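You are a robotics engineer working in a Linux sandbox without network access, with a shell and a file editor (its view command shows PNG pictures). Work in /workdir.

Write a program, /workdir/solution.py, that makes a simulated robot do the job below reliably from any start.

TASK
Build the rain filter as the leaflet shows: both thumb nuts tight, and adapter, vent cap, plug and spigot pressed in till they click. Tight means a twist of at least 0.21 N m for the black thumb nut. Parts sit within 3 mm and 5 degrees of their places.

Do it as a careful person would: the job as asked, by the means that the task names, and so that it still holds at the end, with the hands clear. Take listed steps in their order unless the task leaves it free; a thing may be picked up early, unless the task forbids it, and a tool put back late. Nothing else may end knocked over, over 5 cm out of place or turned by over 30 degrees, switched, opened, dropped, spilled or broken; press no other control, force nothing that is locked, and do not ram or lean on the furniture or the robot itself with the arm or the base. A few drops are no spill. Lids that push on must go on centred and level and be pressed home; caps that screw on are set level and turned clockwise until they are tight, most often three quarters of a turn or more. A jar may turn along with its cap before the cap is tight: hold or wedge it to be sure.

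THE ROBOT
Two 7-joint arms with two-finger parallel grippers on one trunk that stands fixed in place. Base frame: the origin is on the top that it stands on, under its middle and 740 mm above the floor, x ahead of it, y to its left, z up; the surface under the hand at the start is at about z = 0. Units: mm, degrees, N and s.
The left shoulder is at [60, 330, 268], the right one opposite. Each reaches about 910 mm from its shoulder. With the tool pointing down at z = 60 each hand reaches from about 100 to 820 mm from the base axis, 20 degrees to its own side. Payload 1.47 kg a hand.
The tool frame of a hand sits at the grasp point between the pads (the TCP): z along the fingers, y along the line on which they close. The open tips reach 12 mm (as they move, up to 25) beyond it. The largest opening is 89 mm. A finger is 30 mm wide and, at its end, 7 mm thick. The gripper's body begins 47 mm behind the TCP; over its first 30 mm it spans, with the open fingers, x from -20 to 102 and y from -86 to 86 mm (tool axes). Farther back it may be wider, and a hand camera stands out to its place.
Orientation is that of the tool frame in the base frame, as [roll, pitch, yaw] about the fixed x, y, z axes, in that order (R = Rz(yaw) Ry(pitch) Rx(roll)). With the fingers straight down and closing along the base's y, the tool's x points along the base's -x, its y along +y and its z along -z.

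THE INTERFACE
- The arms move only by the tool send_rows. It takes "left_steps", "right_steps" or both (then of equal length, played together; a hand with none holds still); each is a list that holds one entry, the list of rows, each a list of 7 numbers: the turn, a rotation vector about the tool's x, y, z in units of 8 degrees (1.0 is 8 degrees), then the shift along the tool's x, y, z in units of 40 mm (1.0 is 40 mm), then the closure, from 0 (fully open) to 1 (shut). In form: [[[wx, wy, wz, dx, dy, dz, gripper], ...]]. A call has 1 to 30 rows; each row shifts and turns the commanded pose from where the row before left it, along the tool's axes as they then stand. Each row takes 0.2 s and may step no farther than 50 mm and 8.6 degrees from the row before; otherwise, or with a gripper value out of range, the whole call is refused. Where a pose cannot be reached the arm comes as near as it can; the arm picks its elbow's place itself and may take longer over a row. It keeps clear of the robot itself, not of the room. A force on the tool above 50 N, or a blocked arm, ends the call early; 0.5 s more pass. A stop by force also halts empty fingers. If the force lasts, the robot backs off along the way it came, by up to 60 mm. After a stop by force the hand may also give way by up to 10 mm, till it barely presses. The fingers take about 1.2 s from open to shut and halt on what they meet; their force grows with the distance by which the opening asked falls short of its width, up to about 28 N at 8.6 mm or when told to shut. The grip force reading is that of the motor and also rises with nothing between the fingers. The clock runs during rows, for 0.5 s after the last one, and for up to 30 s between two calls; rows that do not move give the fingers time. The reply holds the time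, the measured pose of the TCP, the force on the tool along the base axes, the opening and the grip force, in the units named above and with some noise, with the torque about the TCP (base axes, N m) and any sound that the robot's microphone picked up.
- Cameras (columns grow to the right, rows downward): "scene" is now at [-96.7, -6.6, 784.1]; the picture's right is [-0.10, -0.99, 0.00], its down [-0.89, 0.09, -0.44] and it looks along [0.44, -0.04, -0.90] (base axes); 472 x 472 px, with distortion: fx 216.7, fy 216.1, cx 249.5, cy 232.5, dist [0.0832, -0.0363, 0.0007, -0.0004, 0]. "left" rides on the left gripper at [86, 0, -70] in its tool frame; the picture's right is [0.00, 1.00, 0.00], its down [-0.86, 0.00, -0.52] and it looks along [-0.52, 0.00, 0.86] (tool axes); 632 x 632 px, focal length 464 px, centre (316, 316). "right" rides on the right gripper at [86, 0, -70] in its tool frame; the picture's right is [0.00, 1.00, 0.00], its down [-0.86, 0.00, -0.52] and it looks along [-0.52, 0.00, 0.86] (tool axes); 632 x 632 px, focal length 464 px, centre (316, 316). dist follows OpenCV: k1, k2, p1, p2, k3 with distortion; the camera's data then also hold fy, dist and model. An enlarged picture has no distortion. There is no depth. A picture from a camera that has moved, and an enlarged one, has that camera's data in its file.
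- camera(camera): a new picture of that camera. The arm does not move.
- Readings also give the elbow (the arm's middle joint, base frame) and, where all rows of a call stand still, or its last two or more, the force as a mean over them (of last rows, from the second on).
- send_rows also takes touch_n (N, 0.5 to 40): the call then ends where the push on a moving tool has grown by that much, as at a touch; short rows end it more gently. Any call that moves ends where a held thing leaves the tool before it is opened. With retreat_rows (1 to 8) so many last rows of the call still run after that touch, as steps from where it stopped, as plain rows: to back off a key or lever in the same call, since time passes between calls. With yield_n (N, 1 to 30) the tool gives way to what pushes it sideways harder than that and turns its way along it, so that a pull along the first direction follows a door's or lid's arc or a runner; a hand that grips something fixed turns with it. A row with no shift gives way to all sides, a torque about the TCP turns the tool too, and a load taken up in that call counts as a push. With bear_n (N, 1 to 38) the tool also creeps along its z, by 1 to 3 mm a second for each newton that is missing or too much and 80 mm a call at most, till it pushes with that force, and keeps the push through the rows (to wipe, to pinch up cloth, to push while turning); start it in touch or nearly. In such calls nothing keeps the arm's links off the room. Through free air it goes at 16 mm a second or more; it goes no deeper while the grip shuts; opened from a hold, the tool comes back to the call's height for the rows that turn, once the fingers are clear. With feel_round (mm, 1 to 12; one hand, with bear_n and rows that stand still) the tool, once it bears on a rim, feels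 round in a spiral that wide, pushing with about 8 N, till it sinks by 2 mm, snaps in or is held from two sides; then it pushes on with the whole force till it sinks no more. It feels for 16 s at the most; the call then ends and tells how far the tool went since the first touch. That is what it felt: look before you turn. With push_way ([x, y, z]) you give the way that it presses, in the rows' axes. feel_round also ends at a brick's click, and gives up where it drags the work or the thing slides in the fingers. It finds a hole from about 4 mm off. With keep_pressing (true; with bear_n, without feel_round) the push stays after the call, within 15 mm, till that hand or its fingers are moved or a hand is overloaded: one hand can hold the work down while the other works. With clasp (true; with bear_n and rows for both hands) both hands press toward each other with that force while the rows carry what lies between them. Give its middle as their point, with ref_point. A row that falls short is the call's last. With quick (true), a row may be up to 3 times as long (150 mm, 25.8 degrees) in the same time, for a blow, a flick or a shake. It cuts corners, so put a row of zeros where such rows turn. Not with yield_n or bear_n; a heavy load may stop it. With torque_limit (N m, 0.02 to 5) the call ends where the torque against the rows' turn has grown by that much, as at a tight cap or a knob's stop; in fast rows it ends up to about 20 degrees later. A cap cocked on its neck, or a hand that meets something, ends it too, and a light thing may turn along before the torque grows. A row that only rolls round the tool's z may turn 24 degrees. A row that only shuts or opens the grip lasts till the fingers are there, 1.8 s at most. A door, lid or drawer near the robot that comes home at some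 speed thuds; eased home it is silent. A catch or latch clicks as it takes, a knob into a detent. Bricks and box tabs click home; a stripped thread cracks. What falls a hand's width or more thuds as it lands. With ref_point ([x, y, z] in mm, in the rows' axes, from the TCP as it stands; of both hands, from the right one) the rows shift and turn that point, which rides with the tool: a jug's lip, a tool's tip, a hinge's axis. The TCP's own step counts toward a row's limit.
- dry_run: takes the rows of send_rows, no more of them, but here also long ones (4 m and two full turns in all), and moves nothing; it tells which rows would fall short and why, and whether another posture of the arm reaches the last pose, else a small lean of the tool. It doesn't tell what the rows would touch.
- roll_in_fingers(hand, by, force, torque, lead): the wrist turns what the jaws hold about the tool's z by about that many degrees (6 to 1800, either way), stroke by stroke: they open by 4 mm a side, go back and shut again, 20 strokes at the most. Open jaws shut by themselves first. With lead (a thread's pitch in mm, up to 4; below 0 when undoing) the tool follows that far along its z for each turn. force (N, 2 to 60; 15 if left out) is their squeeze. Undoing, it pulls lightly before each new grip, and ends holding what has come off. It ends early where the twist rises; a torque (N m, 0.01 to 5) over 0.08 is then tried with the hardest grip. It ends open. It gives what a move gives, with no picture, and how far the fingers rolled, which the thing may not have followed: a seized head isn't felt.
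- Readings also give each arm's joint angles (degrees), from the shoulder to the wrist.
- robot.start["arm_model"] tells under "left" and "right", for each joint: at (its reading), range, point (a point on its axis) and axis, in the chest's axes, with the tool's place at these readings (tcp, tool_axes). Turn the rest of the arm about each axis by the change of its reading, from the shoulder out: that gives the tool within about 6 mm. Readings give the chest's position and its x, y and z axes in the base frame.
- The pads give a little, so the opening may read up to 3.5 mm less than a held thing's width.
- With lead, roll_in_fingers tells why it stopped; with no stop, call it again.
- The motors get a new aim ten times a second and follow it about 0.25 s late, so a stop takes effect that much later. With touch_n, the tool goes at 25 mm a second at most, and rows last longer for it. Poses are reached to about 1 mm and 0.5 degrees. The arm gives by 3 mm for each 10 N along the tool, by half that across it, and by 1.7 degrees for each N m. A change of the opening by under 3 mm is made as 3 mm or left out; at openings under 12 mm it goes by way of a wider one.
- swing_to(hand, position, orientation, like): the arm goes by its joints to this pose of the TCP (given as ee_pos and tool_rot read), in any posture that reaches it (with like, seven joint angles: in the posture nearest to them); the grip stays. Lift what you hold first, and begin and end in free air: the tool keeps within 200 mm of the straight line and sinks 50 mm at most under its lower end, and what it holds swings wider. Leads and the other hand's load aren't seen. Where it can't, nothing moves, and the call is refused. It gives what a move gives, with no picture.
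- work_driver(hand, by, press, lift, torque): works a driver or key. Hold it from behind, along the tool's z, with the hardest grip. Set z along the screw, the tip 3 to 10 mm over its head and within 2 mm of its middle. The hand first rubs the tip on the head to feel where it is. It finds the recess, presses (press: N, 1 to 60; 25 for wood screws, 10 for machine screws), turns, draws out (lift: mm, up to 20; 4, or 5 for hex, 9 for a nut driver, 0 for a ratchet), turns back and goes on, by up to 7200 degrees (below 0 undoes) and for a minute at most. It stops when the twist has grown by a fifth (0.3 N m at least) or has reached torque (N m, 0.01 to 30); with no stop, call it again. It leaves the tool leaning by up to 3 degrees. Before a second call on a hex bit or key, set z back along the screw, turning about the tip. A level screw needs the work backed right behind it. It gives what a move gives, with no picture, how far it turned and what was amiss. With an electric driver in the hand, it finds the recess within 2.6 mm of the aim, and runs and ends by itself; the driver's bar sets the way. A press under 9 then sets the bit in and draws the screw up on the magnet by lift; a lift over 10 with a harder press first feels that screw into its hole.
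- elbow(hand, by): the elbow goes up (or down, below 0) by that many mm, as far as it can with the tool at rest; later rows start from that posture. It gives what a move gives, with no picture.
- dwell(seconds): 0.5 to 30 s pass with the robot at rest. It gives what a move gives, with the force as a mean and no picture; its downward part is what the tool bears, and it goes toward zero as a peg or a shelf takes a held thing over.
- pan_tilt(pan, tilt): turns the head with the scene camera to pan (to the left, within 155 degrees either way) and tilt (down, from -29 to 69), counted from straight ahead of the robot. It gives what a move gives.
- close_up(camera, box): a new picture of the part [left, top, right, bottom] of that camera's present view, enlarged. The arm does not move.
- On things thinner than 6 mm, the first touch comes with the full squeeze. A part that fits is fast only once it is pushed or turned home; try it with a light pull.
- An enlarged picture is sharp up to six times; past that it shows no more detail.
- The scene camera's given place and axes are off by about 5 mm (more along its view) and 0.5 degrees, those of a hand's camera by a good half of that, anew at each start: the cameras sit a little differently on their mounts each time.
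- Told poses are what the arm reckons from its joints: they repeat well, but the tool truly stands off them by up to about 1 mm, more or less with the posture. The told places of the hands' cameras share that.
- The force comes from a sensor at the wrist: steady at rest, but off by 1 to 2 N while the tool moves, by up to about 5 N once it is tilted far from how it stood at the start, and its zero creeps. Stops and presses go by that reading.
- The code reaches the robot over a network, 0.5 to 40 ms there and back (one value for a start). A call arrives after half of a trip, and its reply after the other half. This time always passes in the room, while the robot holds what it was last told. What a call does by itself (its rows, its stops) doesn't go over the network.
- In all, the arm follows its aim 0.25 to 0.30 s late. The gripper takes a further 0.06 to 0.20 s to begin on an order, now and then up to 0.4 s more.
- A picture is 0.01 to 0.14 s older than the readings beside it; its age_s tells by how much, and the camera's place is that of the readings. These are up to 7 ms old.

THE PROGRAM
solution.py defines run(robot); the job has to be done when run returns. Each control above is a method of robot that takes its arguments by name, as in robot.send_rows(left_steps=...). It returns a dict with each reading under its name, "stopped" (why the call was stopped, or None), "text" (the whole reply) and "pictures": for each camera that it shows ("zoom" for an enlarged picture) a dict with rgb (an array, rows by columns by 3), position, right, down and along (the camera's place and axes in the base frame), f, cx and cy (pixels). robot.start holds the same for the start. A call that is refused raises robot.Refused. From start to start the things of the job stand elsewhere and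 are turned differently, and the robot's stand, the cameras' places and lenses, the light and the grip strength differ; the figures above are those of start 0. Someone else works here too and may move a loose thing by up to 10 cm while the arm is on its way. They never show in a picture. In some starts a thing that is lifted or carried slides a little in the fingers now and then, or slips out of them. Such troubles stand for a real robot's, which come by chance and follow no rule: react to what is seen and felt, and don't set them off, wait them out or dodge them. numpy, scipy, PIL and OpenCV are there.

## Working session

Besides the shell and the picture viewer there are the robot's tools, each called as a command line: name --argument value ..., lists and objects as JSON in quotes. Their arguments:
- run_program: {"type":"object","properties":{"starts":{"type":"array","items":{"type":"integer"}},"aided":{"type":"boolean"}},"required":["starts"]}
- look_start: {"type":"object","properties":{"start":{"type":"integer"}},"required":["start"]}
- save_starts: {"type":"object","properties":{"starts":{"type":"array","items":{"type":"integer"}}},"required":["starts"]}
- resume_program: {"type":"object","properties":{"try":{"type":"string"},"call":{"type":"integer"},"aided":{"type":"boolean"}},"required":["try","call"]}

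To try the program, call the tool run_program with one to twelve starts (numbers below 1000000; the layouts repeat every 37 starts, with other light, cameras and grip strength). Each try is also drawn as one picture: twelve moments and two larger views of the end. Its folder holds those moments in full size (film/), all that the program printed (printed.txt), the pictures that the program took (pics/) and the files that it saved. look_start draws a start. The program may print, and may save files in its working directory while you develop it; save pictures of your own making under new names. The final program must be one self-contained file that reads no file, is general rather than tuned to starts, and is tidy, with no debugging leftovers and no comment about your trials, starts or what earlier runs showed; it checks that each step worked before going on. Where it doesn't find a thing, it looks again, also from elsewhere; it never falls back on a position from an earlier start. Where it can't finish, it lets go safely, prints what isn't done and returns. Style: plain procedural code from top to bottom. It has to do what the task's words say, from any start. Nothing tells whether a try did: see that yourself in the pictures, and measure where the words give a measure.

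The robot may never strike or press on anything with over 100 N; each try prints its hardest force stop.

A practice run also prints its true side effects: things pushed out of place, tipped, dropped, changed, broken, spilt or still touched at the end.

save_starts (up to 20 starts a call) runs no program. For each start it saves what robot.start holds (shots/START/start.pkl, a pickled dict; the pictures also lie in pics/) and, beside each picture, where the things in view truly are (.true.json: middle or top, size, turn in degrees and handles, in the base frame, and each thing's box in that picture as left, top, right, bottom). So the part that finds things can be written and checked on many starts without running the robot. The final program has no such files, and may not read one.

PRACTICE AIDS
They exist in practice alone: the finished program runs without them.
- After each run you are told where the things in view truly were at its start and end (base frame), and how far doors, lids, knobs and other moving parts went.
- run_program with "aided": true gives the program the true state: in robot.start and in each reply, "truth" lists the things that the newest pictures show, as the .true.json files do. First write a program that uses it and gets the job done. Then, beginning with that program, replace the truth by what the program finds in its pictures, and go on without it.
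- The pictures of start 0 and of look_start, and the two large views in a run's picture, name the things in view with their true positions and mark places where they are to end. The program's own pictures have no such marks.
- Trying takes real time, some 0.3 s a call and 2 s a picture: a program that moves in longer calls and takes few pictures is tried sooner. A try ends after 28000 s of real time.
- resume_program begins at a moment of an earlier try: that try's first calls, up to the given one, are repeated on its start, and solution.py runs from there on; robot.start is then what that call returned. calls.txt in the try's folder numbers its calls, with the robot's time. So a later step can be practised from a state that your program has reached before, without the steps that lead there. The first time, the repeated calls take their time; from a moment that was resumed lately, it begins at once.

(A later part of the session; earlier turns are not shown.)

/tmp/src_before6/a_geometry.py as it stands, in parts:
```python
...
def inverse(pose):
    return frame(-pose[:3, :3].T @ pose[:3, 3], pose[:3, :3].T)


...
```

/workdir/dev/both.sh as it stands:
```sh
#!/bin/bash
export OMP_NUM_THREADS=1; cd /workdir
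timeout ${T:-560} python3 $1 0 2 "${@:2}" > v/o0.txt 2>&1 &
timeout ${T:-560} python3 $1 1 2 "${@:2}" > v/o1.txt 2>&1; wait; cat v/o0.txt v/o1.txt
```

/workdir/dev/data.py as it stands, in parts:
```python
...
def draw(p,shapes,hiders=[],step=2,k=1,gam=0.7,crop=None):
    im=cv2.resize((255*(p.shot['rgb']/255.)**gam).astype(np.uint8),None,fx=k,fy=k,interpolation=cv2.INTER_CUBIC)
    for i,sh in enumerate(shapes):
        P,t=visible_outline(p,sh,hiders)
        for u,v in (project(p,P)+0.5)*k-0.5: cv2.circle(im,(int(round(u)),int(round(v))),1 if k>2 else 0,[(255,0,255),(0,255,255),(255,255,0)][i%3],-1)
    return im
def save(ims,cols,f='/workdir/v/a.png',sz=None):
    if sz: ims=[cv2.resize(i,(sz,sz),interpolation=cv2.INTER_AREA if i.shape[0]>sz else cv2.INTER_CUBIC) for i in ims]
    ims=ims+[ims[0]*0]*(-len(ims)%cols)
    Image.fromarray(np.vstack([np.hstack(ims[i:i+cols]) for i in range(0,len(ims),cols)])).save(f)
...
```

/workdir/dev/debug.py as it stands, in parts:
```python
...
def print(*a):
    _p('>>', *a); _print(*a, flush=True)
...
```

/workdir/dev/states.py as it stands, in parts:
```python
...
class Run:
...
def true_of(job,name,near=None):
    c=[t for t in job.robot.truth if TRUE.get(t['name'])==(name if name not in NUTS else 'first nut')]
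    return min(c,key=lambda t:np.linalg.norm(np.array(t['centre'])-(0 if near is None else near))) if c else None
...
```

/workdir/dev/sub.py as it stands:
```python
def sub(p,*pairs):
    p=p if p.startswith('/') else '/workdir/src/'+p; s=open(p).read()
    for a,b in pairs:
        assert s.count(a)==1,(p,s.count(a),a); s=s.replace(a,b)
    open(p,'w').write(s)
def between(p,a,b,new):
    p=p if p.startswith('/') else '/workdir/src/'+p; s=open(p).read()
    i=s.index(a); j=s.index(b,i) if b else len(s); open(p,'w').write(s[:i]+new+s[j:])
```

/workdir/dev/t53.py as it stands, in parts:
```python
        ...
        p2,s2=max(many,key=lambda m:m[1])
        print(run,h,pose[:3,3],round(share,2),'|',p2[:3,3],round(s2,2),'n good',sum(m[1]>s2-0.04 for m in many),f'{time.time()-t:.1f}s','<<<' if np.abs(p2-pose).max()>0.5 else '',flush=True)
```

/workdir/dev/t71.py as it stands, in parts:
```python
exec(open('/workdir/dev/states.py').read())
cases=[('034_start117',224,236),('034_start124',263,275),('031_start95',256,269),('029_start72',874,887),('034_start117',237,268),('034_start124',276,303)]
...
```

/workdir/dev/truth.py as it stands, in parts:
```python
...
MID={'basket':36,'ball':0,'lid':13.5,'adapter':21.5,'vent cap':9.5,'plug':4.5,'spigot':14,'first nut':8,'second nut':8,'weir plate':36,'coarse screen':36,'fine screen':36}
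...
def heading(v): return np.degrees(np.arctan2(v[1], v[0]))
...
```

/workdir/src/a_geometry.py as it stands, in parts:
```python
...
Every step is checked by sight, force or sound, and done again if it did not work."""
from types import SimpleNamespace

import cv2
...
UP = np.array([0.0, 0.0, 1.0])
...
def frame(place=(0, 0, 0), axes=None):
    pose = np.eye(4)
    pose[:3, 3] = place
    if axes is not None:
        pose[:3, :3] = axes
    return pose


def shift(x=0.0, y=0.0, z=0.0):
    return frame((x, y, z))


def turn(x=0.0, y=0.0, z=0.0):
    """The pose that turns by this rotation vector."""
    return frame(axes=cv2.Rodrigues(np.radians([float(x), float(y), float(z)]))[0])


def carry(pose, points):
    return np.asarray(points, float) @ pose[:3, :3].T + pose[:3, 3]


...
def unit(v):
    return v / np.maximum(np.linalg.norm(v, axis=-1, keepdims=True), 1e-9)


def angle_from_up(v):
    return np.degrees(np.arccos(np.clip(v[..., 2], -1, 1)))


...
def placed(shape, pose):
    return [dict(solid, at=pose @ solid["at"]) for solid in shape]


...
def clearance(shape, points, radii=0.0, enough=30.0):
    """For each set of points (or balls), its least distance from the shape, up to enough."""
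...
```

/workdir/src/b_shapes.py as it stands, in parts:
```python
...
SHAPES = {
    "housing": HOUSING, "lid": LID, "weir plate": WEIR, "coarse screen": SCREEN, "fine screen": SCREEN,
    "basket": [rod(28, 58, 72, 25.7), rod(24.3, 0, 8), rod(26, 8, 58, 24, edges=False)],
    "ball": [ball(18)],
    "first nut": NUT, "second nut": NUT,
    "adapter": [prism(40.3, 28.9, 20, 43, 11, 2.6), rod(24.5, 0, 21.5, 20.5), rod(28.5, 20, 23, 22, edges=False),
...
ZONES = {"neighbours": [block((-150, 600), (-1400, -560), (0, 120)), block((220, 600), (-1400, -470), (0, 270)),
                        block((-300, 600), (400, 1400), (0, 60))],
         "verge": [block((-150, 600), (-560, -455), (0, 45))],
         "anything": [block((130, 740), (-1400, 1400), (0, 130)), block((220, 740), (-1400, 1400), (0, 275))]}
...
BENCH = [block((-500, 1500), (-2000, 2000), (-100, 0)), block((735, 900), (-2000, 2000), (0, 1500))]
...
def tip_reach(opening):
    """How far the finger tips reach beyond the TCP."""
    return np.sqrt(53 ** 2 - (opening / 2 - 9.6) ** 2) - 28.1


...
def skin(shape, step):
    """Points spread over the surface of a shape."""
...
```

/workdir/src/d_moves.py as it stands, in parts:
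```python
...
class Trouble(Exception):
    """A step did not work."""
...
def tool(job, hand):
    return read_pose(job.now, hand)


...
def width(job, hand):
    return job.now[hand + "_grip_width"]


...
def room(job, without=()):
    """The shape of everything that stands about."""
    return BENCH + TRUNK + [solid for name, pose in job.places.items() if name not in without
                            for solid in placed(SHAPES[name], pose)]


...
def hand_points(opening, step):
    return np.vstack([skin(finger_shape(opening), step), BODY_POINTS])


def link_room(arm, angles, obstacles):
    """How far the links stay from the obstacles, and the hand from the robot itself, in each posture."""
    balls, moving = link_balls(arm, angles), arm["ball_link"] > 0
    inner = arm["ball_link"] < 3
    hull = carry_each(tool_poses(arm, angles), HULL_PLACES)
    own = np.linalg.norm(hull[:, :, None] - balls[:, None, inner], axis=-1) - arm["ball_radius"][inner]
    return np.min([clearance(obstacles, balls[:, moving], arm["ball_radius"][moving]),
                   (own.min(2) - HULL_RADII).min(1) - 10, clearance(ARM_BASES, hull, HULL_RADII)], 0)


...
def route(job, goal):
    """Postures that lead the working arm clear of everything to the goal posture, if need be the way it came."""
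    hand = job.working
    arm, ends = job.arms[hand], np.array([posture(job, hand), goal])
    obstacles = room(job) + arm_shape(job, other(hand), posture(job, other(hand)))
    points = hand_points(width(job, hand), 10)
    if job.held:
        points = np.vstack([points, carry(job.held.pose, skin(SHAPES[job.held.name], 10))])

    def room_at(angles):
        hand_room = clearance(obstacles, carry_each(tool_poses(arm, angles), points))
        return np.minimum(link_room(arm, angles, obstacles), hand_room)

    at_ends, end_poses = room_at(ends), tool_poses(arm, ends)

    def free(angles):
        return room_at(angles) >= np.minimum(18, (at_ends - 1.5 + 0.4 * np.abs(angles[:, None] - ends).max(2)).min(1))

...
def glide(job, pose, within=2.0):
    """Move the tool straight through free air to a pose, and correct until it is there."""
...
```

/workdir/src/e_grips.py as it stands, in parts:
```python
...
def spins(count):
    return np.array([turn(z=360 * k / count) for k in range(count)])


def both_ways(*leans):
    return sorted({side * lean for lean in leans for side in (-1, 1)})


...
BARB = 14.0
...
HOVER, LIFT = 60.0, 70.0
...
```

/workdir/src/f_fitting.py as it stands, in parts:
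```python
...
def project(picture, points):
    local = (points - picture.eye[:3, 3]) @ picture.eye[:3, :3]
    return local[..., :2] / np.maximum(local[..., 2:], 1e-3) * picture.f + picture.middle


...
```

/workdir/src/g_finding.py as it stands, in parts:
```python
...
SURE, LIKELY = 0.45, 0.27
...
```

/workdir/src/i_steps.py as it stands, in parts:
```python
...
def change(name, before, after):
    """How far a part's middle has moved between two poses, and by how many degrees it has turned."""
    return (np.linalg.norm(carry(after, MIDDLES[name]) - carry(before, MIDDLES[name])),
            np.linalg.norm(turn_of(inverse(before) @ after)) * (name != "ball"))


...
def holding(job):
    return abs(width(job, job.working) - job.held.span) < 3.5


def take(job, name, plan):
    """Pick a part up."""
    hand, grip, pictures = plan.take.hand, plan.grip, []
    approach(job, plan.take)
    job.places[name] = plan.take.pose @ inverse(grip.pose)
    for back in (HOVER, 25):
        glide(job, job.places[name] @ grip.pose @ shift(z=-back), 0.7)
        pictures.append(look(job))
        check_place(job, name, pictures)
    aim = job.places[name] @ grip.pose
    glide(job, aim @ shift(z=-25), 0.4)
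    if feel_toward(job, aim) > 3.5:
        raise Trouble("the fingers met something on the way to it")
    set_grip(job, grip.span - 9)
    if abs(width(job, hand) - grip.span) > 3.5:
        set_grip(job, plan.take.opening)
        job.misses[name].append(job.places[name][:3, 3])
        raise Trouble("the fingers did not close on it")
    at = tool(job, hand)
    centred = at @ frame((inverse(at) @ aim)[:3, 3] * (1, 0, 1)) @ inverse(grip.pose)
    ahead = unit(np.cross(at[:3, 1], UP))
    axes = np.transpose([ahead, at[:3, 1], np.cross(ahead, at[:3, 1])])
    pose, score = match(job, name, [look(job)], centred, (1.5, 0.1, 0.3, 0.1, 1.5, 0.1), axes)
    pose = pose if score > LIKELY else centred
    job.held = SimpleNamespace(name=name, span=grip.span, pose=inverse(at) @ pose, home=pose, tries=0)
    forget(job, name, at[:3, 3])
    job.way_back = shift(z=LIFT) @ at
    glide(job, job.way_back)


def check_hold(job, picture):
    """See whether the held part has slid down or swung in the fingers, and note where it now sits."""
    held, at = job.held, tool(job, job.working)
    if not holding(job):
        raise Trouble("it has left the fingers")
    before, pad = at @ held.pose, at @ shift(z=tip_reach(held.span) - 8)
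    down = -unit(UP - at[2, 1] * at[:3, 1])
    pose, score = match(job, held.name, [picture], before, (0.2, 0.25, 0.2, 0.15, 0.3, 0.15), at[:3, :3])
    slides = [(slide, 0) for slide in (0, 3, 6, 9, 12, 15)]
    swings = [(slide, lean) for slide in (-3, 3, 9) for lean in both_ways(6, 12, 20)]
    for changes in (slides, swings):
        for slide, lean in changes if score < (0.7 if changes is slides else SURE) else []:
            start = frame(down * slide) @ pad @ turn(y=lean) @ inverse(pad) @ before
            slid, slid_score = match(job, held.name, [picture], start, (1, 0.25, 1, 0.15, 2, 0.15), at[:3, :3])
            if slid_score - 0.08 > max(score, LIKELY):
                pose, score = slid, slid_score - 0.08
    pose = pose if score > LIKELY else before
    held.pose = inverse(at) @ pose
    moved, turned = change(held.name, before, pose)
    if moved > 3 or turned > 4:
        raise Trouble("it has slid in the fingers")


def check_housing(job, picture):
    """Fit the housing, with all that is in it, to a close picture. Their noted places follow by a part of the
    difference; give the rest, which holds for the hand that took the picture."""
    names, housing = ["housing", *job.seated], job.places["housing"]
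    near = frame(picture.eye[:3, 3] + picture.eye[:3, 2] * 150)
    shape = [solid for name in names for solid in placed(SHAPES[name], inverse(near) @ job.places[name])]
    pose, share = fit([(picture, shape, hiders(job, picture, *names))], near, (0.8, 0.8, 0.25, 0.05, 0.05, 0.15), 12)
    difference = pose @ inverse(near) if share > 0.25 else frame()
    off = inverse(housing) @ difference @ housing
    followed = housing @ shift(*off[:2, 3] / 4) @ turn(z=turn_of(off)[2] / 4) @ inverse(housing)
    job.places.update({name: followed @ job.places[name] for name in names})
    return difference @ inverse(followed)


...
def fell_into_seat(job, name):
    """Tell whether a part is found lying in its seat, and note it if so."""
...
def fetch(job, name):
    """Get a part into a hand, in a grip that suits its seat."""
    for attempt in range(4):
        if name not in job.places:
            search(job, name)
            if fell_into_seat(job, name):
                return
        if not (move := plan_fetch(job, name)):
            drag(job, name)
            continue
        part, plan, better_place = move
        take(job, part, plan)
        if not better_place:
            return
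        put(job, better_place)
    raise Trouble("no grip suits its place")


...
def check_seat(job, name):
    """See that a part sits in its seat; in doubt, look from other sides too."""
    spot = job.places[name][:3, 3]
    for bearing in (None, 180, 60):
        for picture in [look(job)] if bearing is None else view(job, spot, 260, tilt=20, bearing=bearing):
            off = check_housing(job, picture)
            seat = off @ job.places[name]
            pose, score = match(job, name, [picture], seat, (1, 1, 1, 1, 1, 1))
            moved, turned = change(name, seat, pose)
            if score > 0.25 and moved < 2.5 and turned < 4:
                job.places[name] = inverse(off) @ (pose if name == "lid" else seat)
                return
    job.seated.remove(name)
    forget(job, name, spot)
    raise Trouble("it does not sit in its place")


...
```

```bash
cd /workdir && cat > /tmp/e2.py <<'E'
exec(open('/workdir/dev/sub.py').read())
sub('i_steps.py',
('''    slides = [(slide, 0) for slide in (0, 3, 6, 9, 12, 15)]
    swings = [(slide, lean) for slide in (-3, 3, 9) for lean in both_ways(6, 12, 20)]
    for changes in (slides, swings):
        for slide, lean in changes if score < (0.7 if changes is slides else SURE) else []:
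''','''    for doubt, slides, leans in ((0.7, (0, 3, 6, 9, 12, 15), (0,)), (SURE, (-3, 3, 9), both_ways(6, 12, 20)),
                                 (LIKELY, (-3, 3, 9), both_ways(*range(28, 101, 8)))):
        for slide, lean in product(slides, leans) if score < doubt else []:
'''),
('''    job.way_back = shift(z=LIFT) @ at
    glide(job, job.way_back)
''','''    lift(job)


def lift(job):
    """Lift the held part straight up, or on a slant where something overhangs it."""
    at, things = tool(job, job.working), room(job, without=ZONES)[len(BENCH):]
    points = carry(at, load_points(job, 4))
    ways = LIFT * UP + np.vstack([(0, 0, 0), spins(8)[:, :3, 0] * 12])
    free = [clearance(things, points + np.linspace(way / 10, way, 10)[:, None], enough=4).sum() for way in ways]
    job.way_back = frame(ways[np.argmax(free) if max(free) > free[0] + 2 else 0]) @ at
    glide(job, job.way_back)
'''),
('''            if fell_into_seat(job, name):
''','''            if name != "lid" and fell_into_seat(job, name):
'''),
('''            if score > 0.25 and moved < 2.5 and turned < 4:
''','''            if score > (SURE if name == "lid" else 0.25) and moved < 2.5 and turned < 4:
'''))
sub('a_geometry.py',('from types import SimpleNamespace\n','from itertools import product\nfrom types import SimpleNamespace\n'))
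sub('d_moves.py',
('''    points = hand_points(width(job, hand), 10)
    if job.held:
        points = np.vstack([points, carry(job.held.pose, skin(SHAPES[job.held.name], 10))])

''','''    points = load_points(job, 10)

'''),
('''def link_room(''','''def load_points(job, step):
    """Points on the working hand and on what it holds."""
    held = [carry(job.held.pose, skin(SHAPES[job.held.name], step))] if job.held else []
    return np.vstack([hand_points(width(job, job.working), step), *held])


def link_room('''))
E
python3 /tmp/e2.py; cat > dev/t72.py <<'E'
exec(open('/workdir/dev/states.py').read())
import copy
_m=match; L=[]
def match(*a,**k):
    r=_m(*a,**k); L.append(r); return r
for x in sys.argv[3:][int(sys.argv[1])::int(sys.argv[2])]:
    run,n=x.split(':'); n=int(n); R=Run(run); job,p=R.at(n); name=job.held.name; L.clear(); t=time.time()
    try: check_hold(job,p); out='ok'
    except Trouble as e: out=str(e)
    pose=tool(job,job.working)@job.held.pose; c=carry(pose,[0,0,MID[name]]); T=true_of(job,name,c)
    print(x,name,out,f'{time.time()-t:.1f}s',len(L),'scores',np.round(sorted([r[1] for r in L])[::-1][:5],2).tolist(),'first',round(L[0][1],2),'err',c-T['centre'],round(angle_from_up(pose[:3,2])),T['tilt'])
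    u,v=project(p,c).astype(int); im=draw(p,[placed(SHAPES[name],pose)],k=2); im=np.pad(im,((600,600),(600,600),(0,0)))
    Image.fromarray(im[600+2*v-320:600+2*v+320,600+2*u-320:600+2*u+320]).save(f'/workdir/v/h{sys.argv[3:].index(x)}.png')
E
dev/both.sh dev/t72.py 034_start118:453 034_start118:475 031_start75:650 033_start112:569 031_start107:622 031_start110:563; python3 -c "
from PIL import Image; import numpy as np
I=[np.array(Image.open(f'/workdir/v/h{k}.png').resize((500,500))) for k in range(6)]
Image.fromarray(np.vstack([np.hstack(I[:3]),np.hstack(I[3:])])).save('/workdir/v/a.png')"
```

```text
034_start118:453 adapter ok 6.0s 85 scores [0.17, 0.17, 0.15, 0.15, 0.14] first 0.11 err [  1.2 -18.5   2.9] 0 64
031_start75:650 spigot ok 3.1s 85 scores [0.24, 0.19, 0.19, 0.18, 0.16] first 0.12 err [ 1.4  2.  -3.1] 90 86
031_start107:622 spigot ok 0.9s 25 scores [0.34, 0.32, 0.28, 0.28, 0.24] first 0.32 err [ 1.3 -0.1 -1.1] 90 91
034_start118:475 adapter ok 6.0s 85 scores [0.21, 0.21, 0.19, 0.18, 0.18] first 0.1 err [ -0.2  15.8 -14.5] 0 90
033_start112:569 spigot ok 3.1s 85 scores [0.25, 0.25, 0.23, 0.23, 0.22] first 0.14 err [-0.5  1.6 -3.2] 90 88
031_start110:563 spigot ok 1.0s 25 scores [0.39, 0.37, 0.37, 0.32, 0.31] first 0.37 err [ 2.6 -0.9 -1.1] 90 90
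```

View /workdir/v/a.png

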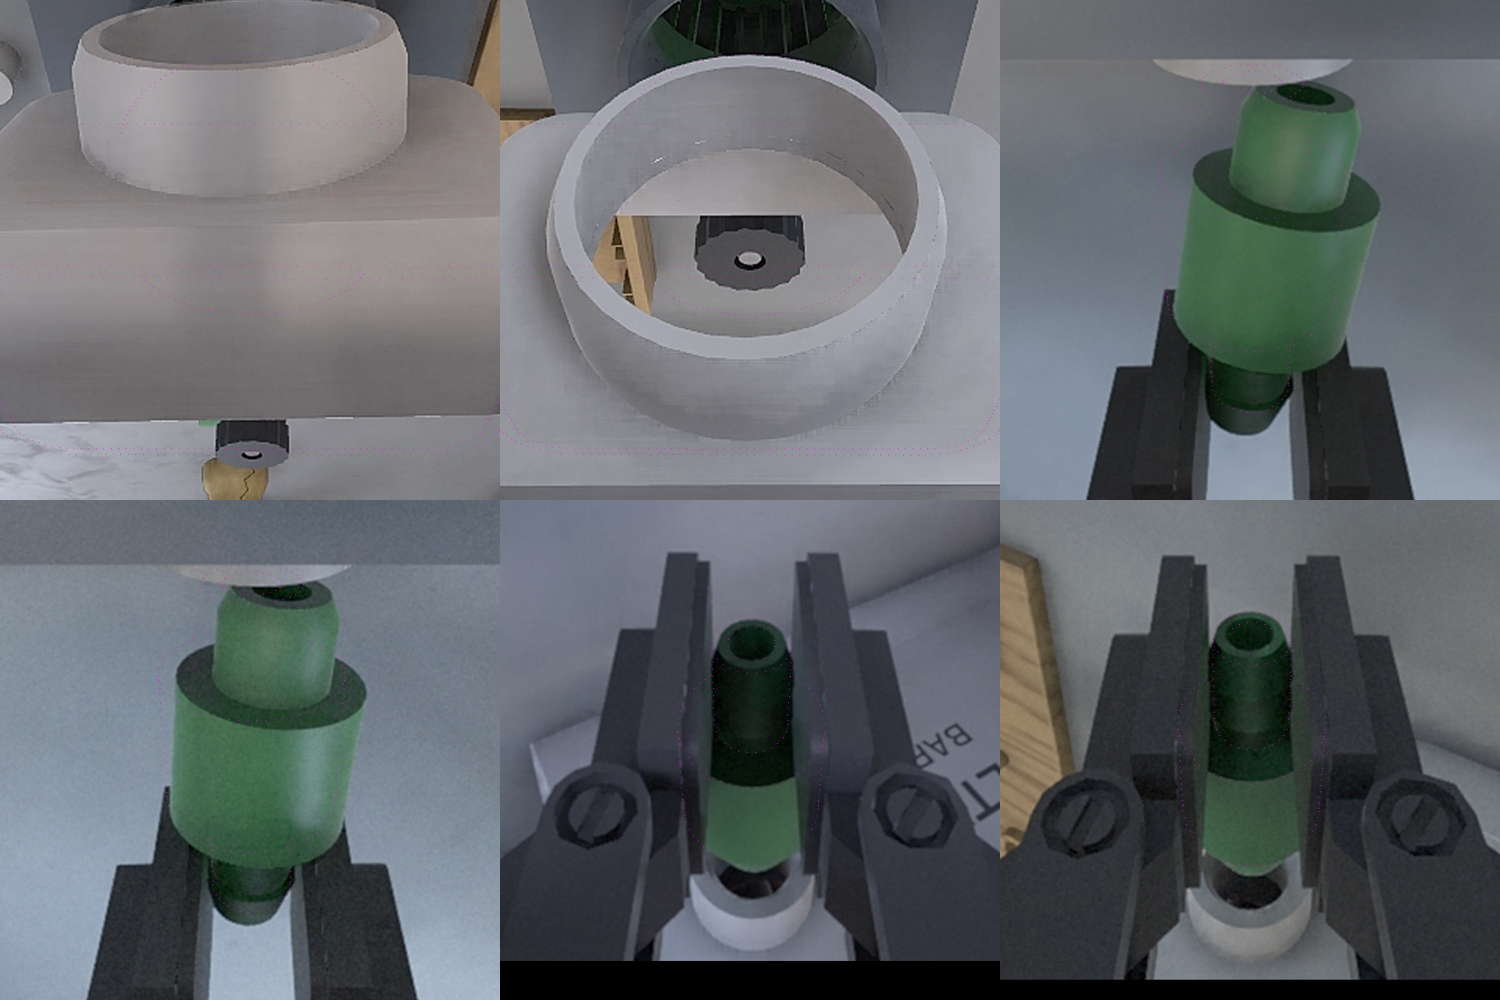

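```bash
cd /workdir && cat > /tmp/e3.py <<'E'
exec(open('/workdir/dev/sub.py').read())
between('i_steps.py','def check_hold(','def check_housing(','''def check_hold(job, picture):
    """See whether the held part has slid down or swung in the fingers, and note where it now sits; tell whether
    the picture shows that. The spigot can also skew about the ridge of its barb."""
    held, at = job.held, tool(job, job.working)
    if not holding(job):
        raise Trouble("it has left the fingers")
    before, pad = at @ held.pose, at @ shift(z=tip_reach(held.span) - 8)
    down = -unit(UP - at[2, 1] * at[:3, 1])
    aside, skew = (1.2, 4) if held.span == BARB else (0.25, 0.15)
    pose, score = match(job, held.name, [picture], before, (0.2, aside, 0.2, skew, 0.3, skew), at[:3, :3])
    for doubt, slides, leans in ((0.7, (0, 3, 6, 9, 12, 15), (0,)), (SURE, (-3, 3, 9), both_ways(6, 12, 20))):
        for slide, lean in product(slides, leans) if score < doubt else []:
            start = frame(down * slide) @ pad @ turn(y=lean) @ inverse(pad) @ before
            slid, slid_score = match(job, held.name, [picture], start, (1, aside, 1, skew, 2, skew), at[:3, :3])
            if slid_score - 0.08 > max(score, LIKELY):
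                pose, score = slid, slid_score - 0.08
    pose = pose if score > LIKELY else before
    held.pose = inverse(at) @ pose
    moved, turned = change(held.name, before, pose)
    if moved > 3 or turned > 4:
        raise Trouble("it has slid in the fingers")
    return score > 0.18


''')
E
python3 /tmp/e3.py; cat > dev/t73.py <<'E'
exec(open('/workdir/dev/states.py').read())
_m=match; L=[]
def match(*a,**k):
    r=_m(*a,**k); L.append(r); return r
name=sys.argv[3]
for run in sorted(os.path.basename(f) for g in sys.argv[4:] for f in glob.glob('/workdir/runs/'+g))[int(sys.argv[1])::int(sys.argv[2])]:
    R=Run(run); txt=open(f'/workdir/runs/{run}/debug.txt').read()
    ns=[int(m) for m in re.findall(r'\[(\d+) \d+s\] +(?:hold|!! check_hold)',txt)]
    for n in ns:
        if n not in R.states or not R.states[n].held or R.states[n].held.name!=name or (name=='spigot' and R.states[n].held.span!=BARB): continue
        job,p=R.at(n); L.clear(); at=tool(job,job.working); before=at@job.held.pose
        try: out=check_hold(job,p)
        except Trouble as e: out='slid'
        pose=at@job.held.pose; c=carry(pose,[0,0,MID[name]]); T=true_of(job,name,c); c0=carry(before,[0,0,MID[name]])
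        print(run[-12:],n,out,len(L),f'{L[0][1]:.2f}/{max(r[1] for r in L):.2f}','err',c0-T['centre'],'->',c-T['centre'],'tilt',round(angle_from_up(before[:3,2])),round(angle_from_up(pose[:3,2])),round(T['tilt']),'yaw',*[round((heading(x[:3,2])+90)%180-90) for x in(before,pose)],round(T['yaw']%180-90),flush=True)
E
sed -i '1a import re' dev/t73.py; dev/both.sh dev/t73.py spigot '031*' '033*' '034*'
```

```text
031_start101 541 True 1 0.72/0.72 err [-0.2 -0.7 -0. ] -> [-0.2 -0.7 -0.1] tilt 90 90 90 yaw 0 -1 -1
031_start101 542 True 1 0.72/0.72 err [-0.2  0.2 -0.1] -> [-0.2  0.3 -0.1] tilt 90 90 90 yaw 0 -1 -1
031_start108 604 True 7 0.47/0.48 err [-0.3  0.2 -0.2] -> [-0.4  0.  -0. ] tilt 90 91 92 yaw -33 -34 -34
031_start108 606 True 7 0.47/0.47 err [-0.2  0.3 -0. ] -> [-0.4  0.   0.3] tilt 90 91 92 yaw -33 -34 -34
031_start74 581 True 7 0.66/0.66 err [-0.5 -0.4  0.9] -> [-0.5 -0.4  0.9] tilt 90 90 90 yaw 0 1 1
031_start74 584 True 7 0.67/0.67 err [-0.4 -0.2  0.1] -> [-0.4 -0.3  0.1] tilt 90 90 90 yaw 0 1 1
031_start77 552 True 7 0.59/0.67 err [-0.9 -0.6 -1.9] -> [-0.9 -0.4 -1.8] tilt 90 90 90 yaw 0 0 1
031_start77 553 True 7 0.59/0.67 err [-0.9 -0.4 -1.9] -> [-0.5 -0.2 -0.7] tilt 90 89 90 yaw 0 0 1
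031_start90 583 True 25 0.45/0.45 err [-0.3 -0.3 -0.1] -> [-0.2  0.1 -0.1] tilt 90 90 90 yaw 0 -1 -1
031_start90 585 True 25 0.42/0.43 err [-0.9 -0.3  0.2] -> [-0.9  0.1  0.1] tilt 90 90 90 yaw 0 -1 -2
031_start90 614 True 25 0.45/0.45 err [ 1.  -0.1  0.3] -> [ 1.  -0.1  0.4] tilt 90 90 90 yaw -33 -33 -33
031_start90 615 True 7 0.45/0.45 err [ 1.  -0.1 -0.7] -> [ 1.  -0.1 -0.6] tilt 90 90 90 yaw -33 -33 -33
031_start95 717 True 7 0.47/0.47 err [ 0.3 -0.5 -0.1] -> [ 0.4 -0.4 -0.1] tilt 90 90 90 yaw 0 0 1
031_start95 718 True 7 0.47/0.47 err [ 0.4 -0.5 -0.1] -> [ 0.4 -0.4 -0.1] tilt 90 90 90 yaw 0 0 1
033_start111 575 True 7 0.67/0.67 err [-0.7  0.  -0.6] -> [-0.7  0.1 -0.6] tilt 90 90 91 yaw 0 1 1
033_start111 578 True 7 0.68/0.68 err [-0.5 -0.1 -0. ] -> [-0.5 -0.3 -0. ] tilt 90 90 90 yaw 0 1 1
034_start113 561 True 25 0.40/0.41 err [ 3.  -1.3 -0.3] -> [ 3.1 -0.9 -0.6] tilt 90 90 89 yaw 0 0 2
034_start113 564 True 25 0.40/0.40 err [ 2.1 -0.4 -0.6] -> [ 2.1 -0.3 -0.7] tilt 90 90 89 yaw 0 0 2
034_start115 639 True 7 0.68/0.68 err [-0.9 -0.5 -0. ] -> [-0.9 -0.5  0. ] tilt 90 90 90 yaw 0 0 0
034_start115 642 True 7 0.68/0.68 err [-0.8 -0.   0.1] -> [-0.8  0.   0.1] tilt 90 90 91 yaw 0 0 0
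034_start119 589 True 1 0.70/0.70 err [-0.6  0.1 -0.1] -> [-0.6  0.1 -0.1] tilt 90 90 90 yaw 0 0 0
034_start119 590 True 7 0.70/0.71 err [-0.6  0.1 -0.1] -> [-0.6  0.1 -0.1] tilt 90 90 90 yaw 0 0 0
034_start121 573 True 7 0.39/0.63 err [ 0.1 -0.4  0.5] -> [ 0.1 -0.5  0.3] tilt 90 88 88 yaw 0 0 0
034_start121 575 True 7 0.62/0.62 err [0.1 0.2 0.1] -> [0.1 0.2 0.1] tilt 90 90 90 yaw 0 0 0
034_start123 569 True 7 0.59/0.59 err [-0.6 -0.4  0.3] -> [-0.6 -0.4  0.4] tilt 90 90 90 yaw 0 0 0
034_start123 574 True 7 0.62/0.62 err [ 0.   0.2 -0.1] -> [ 0.1  0.1 -0.1] tilt 90 90 90 yaw 0 0 0
031_start107 622 True 25 0.34/0.35 err [ 1.3 -0.  -1. ] -> [ 1.3 -0.3 -1.2] tilt 90 90 91 yaw 0 0 1
031_start107 625 True 25 0.34/0.36 err [ 1.1  0.9 -1.1] -> [ 1.1  1.  -1. ] tilt 90 90 91 yaw 0 0 1
031_start110 563 True 25 0.40/0.41 err [ 2.5 -1.1 -1.1] -> [ 2.6 -0.6 -1.2] tilt 90 90 90 yaw 0 0 1
031_start110 564 True 25 0.41/0.42 err [ 2.6 -0.9 -2.1] -> [ 2.6 -0.6 -2.2] tilt 90 90 90 yaw 0 0 1
031_start75 650 False 25 0.13/0.23 err [ 1.4  2.  -3.1] -> [ 1.4  2.  -3.1] tilt 90 90 86 yaw 0 0 -11
031_start75 652 False 25 0.16/0.23 err [ 0.9  2.4 -3.3] -> [ 0.9  2.4 -3.3] tilt 90 90 86 yaw 0 0 -10
031_start82 548 True 7 0.66/0.67 err [ 0.2 -0.6  0.1] -> [ 0.2 -0.6  0.2] tilt 90 90 90 yaw 0 1 0
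031_start82 549 True 7 0.66/0.66 err [ 0.2 -0.5  0.2] -> [ 0.2 -0.6  0.3] tilt 90 90 90 yaw 0 1 0
031_start99 604 True 7 0.62/0.62 err [-0.2 -0.5 -0.5] -> [-0.2 -0.4 -0.4] tilt 90 90 91 yaw 0 0 1
031_start99 605 True 7 0.63/0.63 err [-0.2 -0.4 -0.4] -> [-0.3 -0.4 -0.4] tilt 90 90 91 yaw 0 0 1
033_start112 569 slid 7 0.21/0.54 err [-0.5  1.6 -3.2] -> [-0.8  0.2 -1.1] tilt 90 89 88 yaw 0 -5 -5
033_start112 571 slid 7 0.21/0.56 err [-0.8  1.3 -3. ] -> [-1.1 -0.1 -1. ] tilt 90 89 88 yaw 0 -5 -5
034_start114 537 True 7 0.62/0.63 err [-0.3  0.1  0.7] -> [-0.3  0.   0.6] tilt 90 90 91 yaw 0 0 1
034_start114 539 True 7 0.61/0.63 err [-0.6 -0.1  0.5] -> [-0.6 -0.2  0.4] tilt 90 90 91 yaw 0 1 1
034_start116 668 True 7 0.66/0.66 err [-0.4 -0.3 -0. ] -> [-0.4 -0.3 -0. ] tilt 90 90 90 yaw 0 -1 -1
034_start116 669 True 7 0.65/0.65 err [-0.4 -0.5 -0. ] -> [-0.4 -0.3 -0. ] tilt 90 90 90 yaw 0 -1 -1
034_start120 586 True 7 0.61/0.64 err [-1.2  0.9 -1.4] -> [-1.2  0.5 -1.4] tilt 90 90 90 yaw 0 -1 -1
034_start120 588 True 7 0.61/0.64 err [-0.3 -0.4 -0.8] -> [-0.3 -0.2 -0.7] tilt 90 90 90 yaw 0 -1 -1
034_start122 561 True 7 0.66/0.67 err [-0.2 -0.3 -0.2] -> [-0.2  0.  -0.2] tilt 90 90 91 yaw 0 2 2
034_start122 562 True 7 0.66/0.67 err [-0.2  0.1 -0.1] -> [-0.2  0.  -0.2] tilt 90 90 91 yaw 0 2 1
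```

```bash
cd /workdir && export OMP_NUM_THREADS=1; grep -A60 "MOUNT spigot" runs/031_start90/debug.txt | cut -c1-200; python3 dev/calls.py 031_start90 583 632 spigot | cut -c1-250
```

```text
[561 811s] == MOUNT spigot
[561 811s]   plan spigot right lean 90 span 14.0 open 27 cost 4.4 staged True 10.4s
[572 840s]   find spigot n=1 0.74 0.1s at [239.  168.3  20.9] err [-0.   0.3 -0.1] tilt 90/90
[575 842s]   find spigot n=2 0.71 0.3s at [239.  168.2  20.9] err [-0.   0.2 -0.1] tilt 90/90
[577 846s]   feel short -0.4 F [0.5 0.3 0.1] 
[580 849s]   took w=14.7 at [239.1 168.6  91.2] err [0.1 0.6 0.2] tilt 90/90
[583 853s]   hold 0.42/0.42 at [460.8  59.7  50.9] err [-0.2 -0.3 -0.1] tilt 90/90
[585 855s]   hold 0.40/0.41 at [460.1  59.9  28.2] err [-0.9 -0.1  0.2] tilt 90/90
[587 859s]   feel short 3.5 F [ 0.  -0.1  0.9] 
[589 862s]   plan spigot left lean 80 span 14.0 open 36 cost 11.9 staged False 5.0s
[602 893s]   find spigot n=1 0.59 0.1s at [460.4  60.3  12.8] err [-0.6 -0.7 -0.2] tilt 90/90
[605 895s]   find spigot n=2 0.60 0.3s at [460.5  60.4  12.8] err [-0.5 -0.6 -0.2] tilt 90/90
[606 898s]   feel short 0.7 F [ 0.4  0.6 -0.4] 
[609 900s]   took w=14.3 at [459.7  60.6  82.2] err [-0.3 -0.4 -0.8] tilt 90/90
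[614 908s]   hold 0.45/0.46 at [172.  376.9  60.3] err [ 1.  -0.1  0.3] tilt 90/90
[614 908s]   housing 0.52 [260.1 439.7   0. ] 0.04
[615 908s]   hold 0.45/0.46 at [172.  376.9  60.4] err [ 1.  -0.1 -0.6] tilt 90/90
[615 908s]   housing 0.49 [260.1 439.9   0. ] 0.05
[621 916s]   feel short -0.7 F [ 0.1 -0.1 -1.3] 
[622 917s]   feel short -0.2 F [-0.4 -1.7 -0.3] 
[623 918s]   feel short -0.1 F [ 0.4 -2.   0. ] 
[624 919s]   feel short 0.4 F [ 0.2 -1.3 -0.5] 
[625 920s]   feel short 5.7 F [-9.8 -5.2 14.3] 
[630 926s]   PUSH clicked True F [-49.7   4.4   4.4] stopped in row 3 (left hand): the force on the tool passed its limit at 51 N (the readings are from after the stop); the commanded pose is now the 
[632 928s]   !! put: it has left the fingers
[632 928s] >> spigot: it has left the fingers
[635 934s] >> backing off: the hand was stopped: stopped in row 7 (left hand): the force on the tool passed its limit at 55 N (the readings are from after the stop); the commanded pose is now the meas
[635 934s]   search spigot
[636 936s] >> trying another view: the left arm was stopped: stopped (left hand): the force on the tool passed its limit at 66 N (the readings are from after the stop); the commanded pose is now the m
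[650 952s]   find spigot n=4 0.54 9.6s at [135.3 395.1  12.9] err [ 0.3  0.1 -0.1] tilt 90/90
[650 952s]   !! plan_fetch: no hand can take it
[650 952s] >> spigot: no hand can take it
[650 952s]   search spigot
[666 987s]   find spigot n=4 0.57 10.1s at [134.1 395.   12.9] err [-0.9 -0.  -0.1] tilt 90/90
[666 987s]   !! plan_fetch: no hand can take it
[666 987s] >> spigot: no hand can take it
[666 987s]   search spigot
[682 1022s]   find spigot n=4 0.57 9.7s at [134.4 395.2  12.9] err [-0.6  0.2 -0.1] tilt 90/90
[682 1022s]   !! plan_fetch: no hand can take it
[682 1022s] >> spigot: no hand can take it
[682 1022s]   search spigot
[698 1057s]   find spigot n=4 0.57 10.9s at [134.5 395.2  12.9] err [-0.5  0.2 -0.1] tilt 90/90
[698 1057s]   !! plan_fetch: no hand can take it
[698 1057s] >> spigot: no hand can take it
[698 1057s]   search spigot
[714 1094s]   find spigot n=4 0.57 9.3s at [134.5 395.3  12.9] err [-0.5  0.3 -0.1] tilt 90/90
[714 1094s]   !! plan_fetch: no hand can take it
[714 1094s] >> spigot: no hand can take it
[714 1094s]   search spigot
[730 1128s]   find spigot n=4 0.55 8.2s at [134.3 395.1  12.8] err [-0.7  0.1 -0.2] tilt 90/90
[730 1128s]   !! plan_fetch: no hand can take it
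[730 1128s] >> spigot: no hand can take it
[730 1128s]   search spigot
[746 1161s]   find spigot n=4 0.57 9.1s at [134.4 395.1  12.9] err [-0.6  0.1 -0.1] tilt 90/90
[746 1161s]   !! plan_fetch: no hand can take it
[746 1161s] >> spigot: no hand can take it
[746 1161s]   search spigot
[762 1195s]   find spigot n=4 0.57 8.7s at [134.2 395.   12.9] err [-0.8  0.  -0.1] tilt 90/90
[762 1195s]   !! plan_fetch: no hand can take it
[762 1195s] >> spigot: no hand can take it
[762 1195s]   search spigot
583 camera ([461.0, 60.0, 51.0], 90, 89)
584 855 r 3r [ 0.1 -0.   0.2] [-0.5 -5.9 22.3] g5  | [484.7  63.9  44.1] F [0.2 0.2 0.4] T [-0.02, 0.02, -0.01] w 14.7 25.9   ([461.0, 60.0, 28.0], 90, 88)
585 camera ([461.0, 60.0, 28.0], 90, 88)
586 857 r 3r [0. 0. 0.] [0. 0. 0.] g5  | [484.6  63.9  44.2] F [0.2 0.2 0.4] T [-0.04, 0.02, -0.01] w 14.7 25.5   ([461.0, 60.0, 28.0], 90, 88)
587 859 r 7r [ 0.   0.  -0.2] [ 0.2 -5.  18.8] g5 {'touch_n': 5.0} | [484.8  64.1  28.3] F [ 0.  -0.1  0.9] T [-0.03, 0.07, -0.01] w 14.7 25.1  stopped in row 7 (right hand): the force on the tool changed by as much as was asked; the commanded pose n
588 860 r 1r [0. 0. 0.] [0. 0. 0.] g26  | [485.3  63.7  28.8] F [ 0.2 -0.4  1.4] T [-0.07, 0.04, -0.01] w 25.5 0.1   ([461.0, 60.0, 13.0], 90, 89)
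589 862 r 4r [ 0. -0. -0.] [ -0.   0. -60.] g26  | [484.3  80.2  86.5] F [ 0.4  0.1 -0.1] T [-0.02, 0.06, -0.02] w 25.5 0.1   ([461.0, 61.0, 13.0], 90, 90)
590 870 r swing_to  | [453.7  61.  241.6] F [ 0.5 -0.2  0. ] T [0.01, 0.08, -0.02] w 25.5 0.0   ([461.0, 61.0, 13.0], 90, 90)
591 873 r swing_to  | [391.6  18.6 373.5] F [0.8 0.2 0. ] T [-0.04, 0.12, -0.01] w 25.5 0.1   ([461.0, 61.0, 13.0], 90, 90)
592 875 r swing_to  | [ 512.2 -352.2  381.9] F [ 0.6  0.  -0.1] T [0.0, 0.1, 0.0] w 25.5 0.1   ([461.0, 61.0, 13.0], 90, 90)
593 877 r swing_to  | [ 324.5 -662.6  386.9] F [ 0.3 -0.2 -0.1] T [0.02, 0.05, 0.0] w 25.5 0.2   ([461.0, 61.0, 13.0], 90, 90)
594 879 r swing_to  | [ -14.3 -719.4  391.4] F [ 0.5  0.2 -0.4] T [-0.03, 0.08, -0.01] w 25.5 0.1   ([461.0, 61.0, 13.0], 90, 90)
595 881 r swing_to  | [-257.7 -514.   391.7] F [ 0.5 -0.1 -0.3] T [0.0, 0.09, -0.01] w 25.5 0.1   ([461.0, 61.0, 13.0], 90, 90)
596 883 l swing_to  | [-39.6 728.  360.1] F [1.  0.  0.1] T [0.01, 0.13, -0.01] w 38.5 0.1   ([461.0, 61.0, 13.0], 90, 90)
597 885 l swing_to  | [295.6 714.1 320.7] F [ 1.3  0.  -0.2] T [-0.02, 0.17, -0.02] w 38.5 0.1   ([461.0, 61.0, 13.0], 90, 90)
598 887 l swing_to  | [531.2 444.8 273.3] F [ 0.8  0.2 -0.3] T [-0.04, 0.08, 0.0] w 38.5 0.0   ([461.0, 61.0, 13.0], 90, 90)
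599 890 l swing_to  | [499.5  61.1 220.9] F [ 0.7  0.  -0.7] T [0.0, 0.09, 0.0] w 38.5 0.1   ([461.0, 61.0, 13.0], 90, 90)
600 891 l swing_to  | [499.2  60.   91.4] F [ 1.1  0.3 -0.5] T [-0.06, 0.14, 0.01] w 38.5 0.0   ([461.0, 61.0, 13.0], 90, 90)
601 893 l 1r [0. 0. 0.] [0. 0. 0.] g36  | [499.   60.   90.3] F [ 1.1  0.3 -0.7] T [-0.08, 0.13, 0.01] w 35.2 0.0   ([461.0, 61.0, 13.0], 90, 90)
602 camera ([461.0, 61.0, 13.0], 90, 90)
603 894 l 3r [-0.1  0.2 -0.4] [ 0.2 -0.6 34.5] g36  | [493.3  60.4  57.2] F [ 0.9  0.2 -0.2] T [-0.03, 0.1, -0.01] w 35.2 0.1   ([461.0, 61.0, 13.0], 90, 90)
604 895 l 2r [ 0.1 -0.   0. ] [-0.  -0.1  0.5] g36  | [493.   60.5  56. ] F [0.4 0.4 0.2] T [-0.07, 0.02, 0.01] w 35.2 0.0   ([461.0, 61.0, 13.0], 90, 90)
605 camera ([461.0, 61.0, 13.0], 90, 90)
606 898 l 9r [ 0.2 -0.1  0.1] [ 0.1 -0.2 24.7] g36 {'touch_n': 5.0} | [488.4  61.1  32.5] F [ 0.4  0.6 -0.4] T [-0.09, 0.04, 0.01] w 35.2 0.1   ([461.0, 61.0, 13.0], 90, 90)
607 899 l 1r [0. 0. 0.] [0. 0. 0.] g5  | [489.3  60.5  32.7] F [ 0.7  0.6 -0.7] T [-0.09, 0.09, 0.01] w 14.3 25.2   ([460.0, 61.0, 13.0], 90, 90)
608 camera ([460.0, 61.0, 13.0], 90, 90)
609 900 l 5r [ 0.  0. -0.] [-11.8  -0.4 -69. ] g5  | [489.   60.6 102.2] F [ 0.7  0.3 -1.1] T [-0.05, 0.09, -0.01] w 14.3 25.0   ([460.0, 61.0, 83.0], 90, 90)
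610 904 l swing_to  | [367.4 373.4 182.5] F [ 0.5 -0.2 -0.8] T [-0.02, 0.05, -0.02] w 14.3 25.0   ([354.0, 345.0, 167.0], 98, 164)
611 905 l swing_to  | [168.9 452.  148.5] F [ 0.4 -0.3 -1.1] T [-0.1, 0.0, -0.01] w 14.3 25.3   ([187.0, 427.0, 132.0], 90, -123)
612 907 l swing_to  | [154.3 402.  111.4] F [ 0.6  0.2 -1.2] T [-0.16, 0.04, 0.0] w 14.3 25.3   ([172.0, 377.0, 95.0], 90, -123)
613 908 l swing_to  | [153.7 402.4  76.8] F [ 0.3 -0.1 -0.9] T [-0.1, 0.01, 0.02] w 14.3 25.0   ([171.0, 377.0, 60.0], 90, -123)
614 camera ([171.0, 377.0, 60.0], 90, -123)
615 camera ([171.0, 377.0, 61.0], 90, -123)
616 910 l 2r [0.  0.1 0. ] [ 0.1  0.4 -0. ] g5  | [154.1 403.   76.8] F [ 0.1  0.1 -1.2] T [-0.15, -0.02, 0.04] w 14.3 25.0   ([172.0, 378.0, 61.0], 90, -123)
617 911 l 2r [-0.   0.1  0. ] [0.1 0.1 0.2] g5  | [154.4 402.8  75.8] F [ 0.4 -0.3 -1.1] T [-0.1, 0.02, 0.0] w 14.3 24.7   ([172.0, 378.0, 59.0], 90, -123)
618 912 l 2r [-0.   0.1  0. ] [ 0.3 -0.3 -0.3] g5  | [154.1 402.9  76.8] F [ 0.  -0.1 -1.1] T [-0.11, -0.04, 0.04] w 14.3 24.8   ([172.0, 378.0, 60.0], 90, -123)
619 913 l 2r [0.  0.1 0. ] [0.2 0.1 0.2] g5  | [153.3 403.5  76.7] F [ 0.2  0.3 -1.2] T [-0.18, 0.0, 0.04] w 14.3 25.0   ([171.0, 378.0, 60.0], 90, -124)
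620 914 l 3r [0. 0. 0.] [0. 0. 0.] g5  | [153.2 403.5  76.7] F [ 0.2  0.2 -1.2] T [-0.15, 0.01, 0.02] w 14.3 25.0   ([171.0, 378.0, 60.0], 90, -124)
621 916 l 4r [ 0.9 -3.2 -4.8] [-4.2 -3.9  4.3] g5 {'touch_n': 10.0} | [154.7 395.8  75.7] F [ 0.1 -0.1 -1.3] T [-0.14, -0.02, 0.03] w 14.3 25.1   ([174.0, 372.0, 60.0], 90, -118)
622 917 l 3r [ 0.7 -3.2 -4.1] [-2.2 -3.2  2.8] g5 {'touch_n': 10.0} | [154.8 390.8  75.2] F [-0.4 -1.7 -0.3] T [-0.14, -0.01, -0.08] w 14.3 24.9   ([176.0, 368.0, 60.0], 90, -113)
623 918 l 3r [ 0.7 -3.2 -3.8] [-2.  -3.   2.5] g5 {'touch_n': 10.0} | [155.9 386.5  75.6] F [ 0.4 -2.   0. ] T [-0.12, -0.02, -0.07] w 14.3 25.3   ([179.0, 365.0, 60.0], 90, -108)
624 919 l 3r [ 1.3 -4.1 -5.5] [-0.7 -3.6  4.1] g5 {'touch_n': 10.0} | [156.4 381.4  75.2] F [ 0.2 -1.3 -0.5] T [-0.15, -0.04, -0.03] w 14.3 25.0   ([182.0, 363.0, 60.0], 90, -102)
625 920 l 4r [ 2.2 -7.8 -8.9] [-1.8 -5.6  7. ] g5 {'touch_n': 5.0} | [151.7 376.7  76.9] F [-9.8 -5.2 14.3] T [-0.56, 0.15, 0.0] w 10.8 13.0  stopped in row 4 (left hand): the held thing left the tool; the commanded pose is now the measured one ([182
626 921 l 3r [0. 0. 0.] [-3.3 -2.7 -1.2] g5  | [152.2 376.2  78.6] F [-16.8  -0.9   5.7] T [-0.24, 0.44, -0.01] w 9.7 13.3   ([182.0, 359.0, 58.0], 95, -92)
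627 923 l 3r [0. 0. 0.] [-3.1 -0.9 -0.6] g5  | [154.  376.7  79. ] F [-23.6   1.3   3.4] T [-0.22, 0.56, 0.11] w 5.5 15.3   ([184.0, 359.0, 59.0], 93, -92)
628 924 l 3r [0. 0. 0.] [-3.1 -0.3 -0.6] g5  | [154.4 376.4  79.7] F [-32.    3.2   1.5] T [-0.08, 0.8, 0.2] w 5.3 14.6   ([184.0, 359.0, 59.0], 93, -92)
629 925 l 3r [0. 0. 0.] [-3.   0.3 -0.6] g5  | [154.7 376.5  80.2] F [-42.4   4.5   1.8] T [-0.07, 1.05, 0.15] w 5.3 14.7   ([184.0, 359.0, 59.0], 92, -93)
630 926 l 3r [0. 0. 0.] [-1.4  0.3 -1. ] g5  | [155.1 375.7  80.8] F [-49.5   4.6   3.1] T [-0.25, 0.29, 0.61] w 5.3 14.8 snap stopped in row 3 (left hand): the force on the tool passed its limit at 51 N (the readings are from after the  ([185.0, 359
631 927 l 3r [0. 0. 0.] [13.9 -0.4 -2.6] g5  | [155.1 375.7  80.8] F [ 0.1 -3.4  2. ] T [-0.22, 0.24, 0.68] w 5.3 15.0   ([185.0, 359.0, 60.0], 91, -92)
632 928 l 3r [0. 0. 0.] [-0.9 -1.4  0.1] g5  | [155.1 375.8  80.8] F [-3.4 -1.5  0.1] T [-0.23, 0.19, 0.63] w 5.3 14.8   ([185.0, 359.0, 60.0], 91, -92)
```

```bash
cd /workdir && export OMP_NUM_THREADS=1; grep -A14 "MOUNT spigot" runs/031_start75/debug.txt | cut -c1-200; python3 dev/calls.py 031_start75 636 650 spigot | cut -c1-250
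```

```text
[627 908s] == MOUNT spigot
[627 908s]   plan spigot left lean 90 span 14.0 open 36 cost 9.3 staged False 3.1s
[633 920s]   find spigot n=1 0.72 0.1s at [ 233.9 -364.4   25.5] err [ 0.9 -0.4  0.5] tilt 90/90
[636 922s]   find spigot n=2 0.73 0.2s at [ 233.9 -364.2   25.6] err [ 0.9 -0.2  0.6] tilt 90/90
[641 929s]   feel short -0.9 F [ 0.9 -0.2  1.4] 
[645 932s]   took w=15.1 at [ 233.5 -358.    92.1] err [ 0.5  0.  -4.9] tilt 90/90
[650 938s]   hold 0.12/0.24 at [ 167.4 -142.    59.9] err [ 1.4  2.  -3.1] tilt 90/86
[650 938s]   housing 0.49 [261.3 -60.6   0. ] -0.21
[652 940s]   hold 0.13/0.21 at [ 166.9 -142.6   59.7] err [ 0.9  2.4 -3.3] tilt 90/86
[652 940s]   housing 0.46 [261.3 -60.7   0. ] -0.19
[658 948s]   feel short 15.3 F [ 0.2 -0.3  1.2] 
[667 961s]   PUSH clicked True F [-29.4   0.9   1.2] 
[681 983s] >> the rain filter is built
[681 983s] END
636 camera ([233.0, -364.0, 25.0], 90, -90)
637 924 l 2r [0.2 0.1 0.1] [-0.3 -0.   0.1] g36  | [ 209.8 -341.7   64.7] F [0.6 0.  1.4] T [0.12, 0.05, -0.04] w 37.4 0.0   ([233.0, -364.0, 25.0], 90, -90)
638 924 l 2r [-0.1  0.   0.1] [-0.3 -0.1  0.1] g36  | [ 208.8 -341.9   64.4] F [ 0.7 -0.1  1.2] T [0.11, 0.07, -0.05] w 37.4 0.2   ([233.0, -364.0, 25.0], 90, -90)
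639 925 l 2r [-0.1  0.   0.1] [ 0.3 -0.1 -0.1] g36  | [ 209.  -341.2   64.6] F [ 0.7 -0.1  1.4] T [0.12, 0.07, -0.04] w 37.4 0.0   ([233.0, -364.0, 25.0], 90, -90)
640 926 l 2r [ 0.3 -0.1 -0.3] [0.2 0.2 0.2] g36  | [ 210.4 -341.6   64.4] F [0.8 0.2 1.1] T [0.07, 0.08, -0.04] w 37.4 0.1   ([233.0, -364.0, 25.0], 90, -90)
641 929 l 9r [-0.2  0.   0.2] [-1.1  0.2 24.9] g36 {'touch_n': 5.0} | [ 208.5 -354.5   42. ] F [ 0.9 -0.2  1.4] T [0.14, 0.09, -0.06] w 37.4 0.1   ([233.0, -364.0, 25.0], 90, -90)
642 930 l 1r [0. 0. 0.] [0. 0. 0.] g5  | [ 208.4 -348.8   39. ] F [-0.   7.8  2.4] T [0.43, 0.1, 0.09] w 15.1 25.5   ([233.0, -358.0, 27.0], 90, -100)
643 camera ([233.0, -358.0, 27.0], 90, -100)
644 932 l 5r [ 0.  0. -0.] [ -0.2  33.9 -61.2] g5  | [ 208.5 -353.3  112.3] F [ 0.8 -0.2  1.1] T [0.12, 0.08, -0.06] w 15.1 24.6   ([233.0, -363.0, 100.0], 90, -101)
645 932 l 2r [ 1.2  0.1 -0.3] [-0.1 -5.5  0.6] g5  | [ 208.  -348.8  109. ] F [0.9 0.  1.4] T [0.12, 0.1, -0.06] w 15.1 25.0   ([233.0, -358.0, 97.0], 90, -100)
646 934 l swing_to  | [ 227.5 -318.2  105.6] F [0.7 0.1 1. ] T [0.05, 0.09, -0.04] w 15.1 25.0   ([252.0, -326.0, 93.0], 90, -100)
647 936 l swing_to  | [ 173.8 -226.6  161.8] F [ 0.6 -0.6  1.5] T [0.13, 0.08, -0.01] w 15.1 24.9   ([199.0, -233.0, 148.0], 90, -101)
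648 937 l swing_to  | [ 102.7 -168.8  184.8] F [ 0.9 -0.2  1.1] T [0.06, 0.13, -0.02] w 15.1 25.0   ([127.0, -180.0, 173.0], 93, -114)
649 938 l swing_to  | [ 141.8 -141.8   79. ] F [ 0.5 -0.5  1.3] T [0.09, 0.07, 0.0] w 15.1 25.2   ([166.0, -144.0, 63.0], 86, -101)
650 camera ([166.0, -144.0, 63.0], 86, -101)
```

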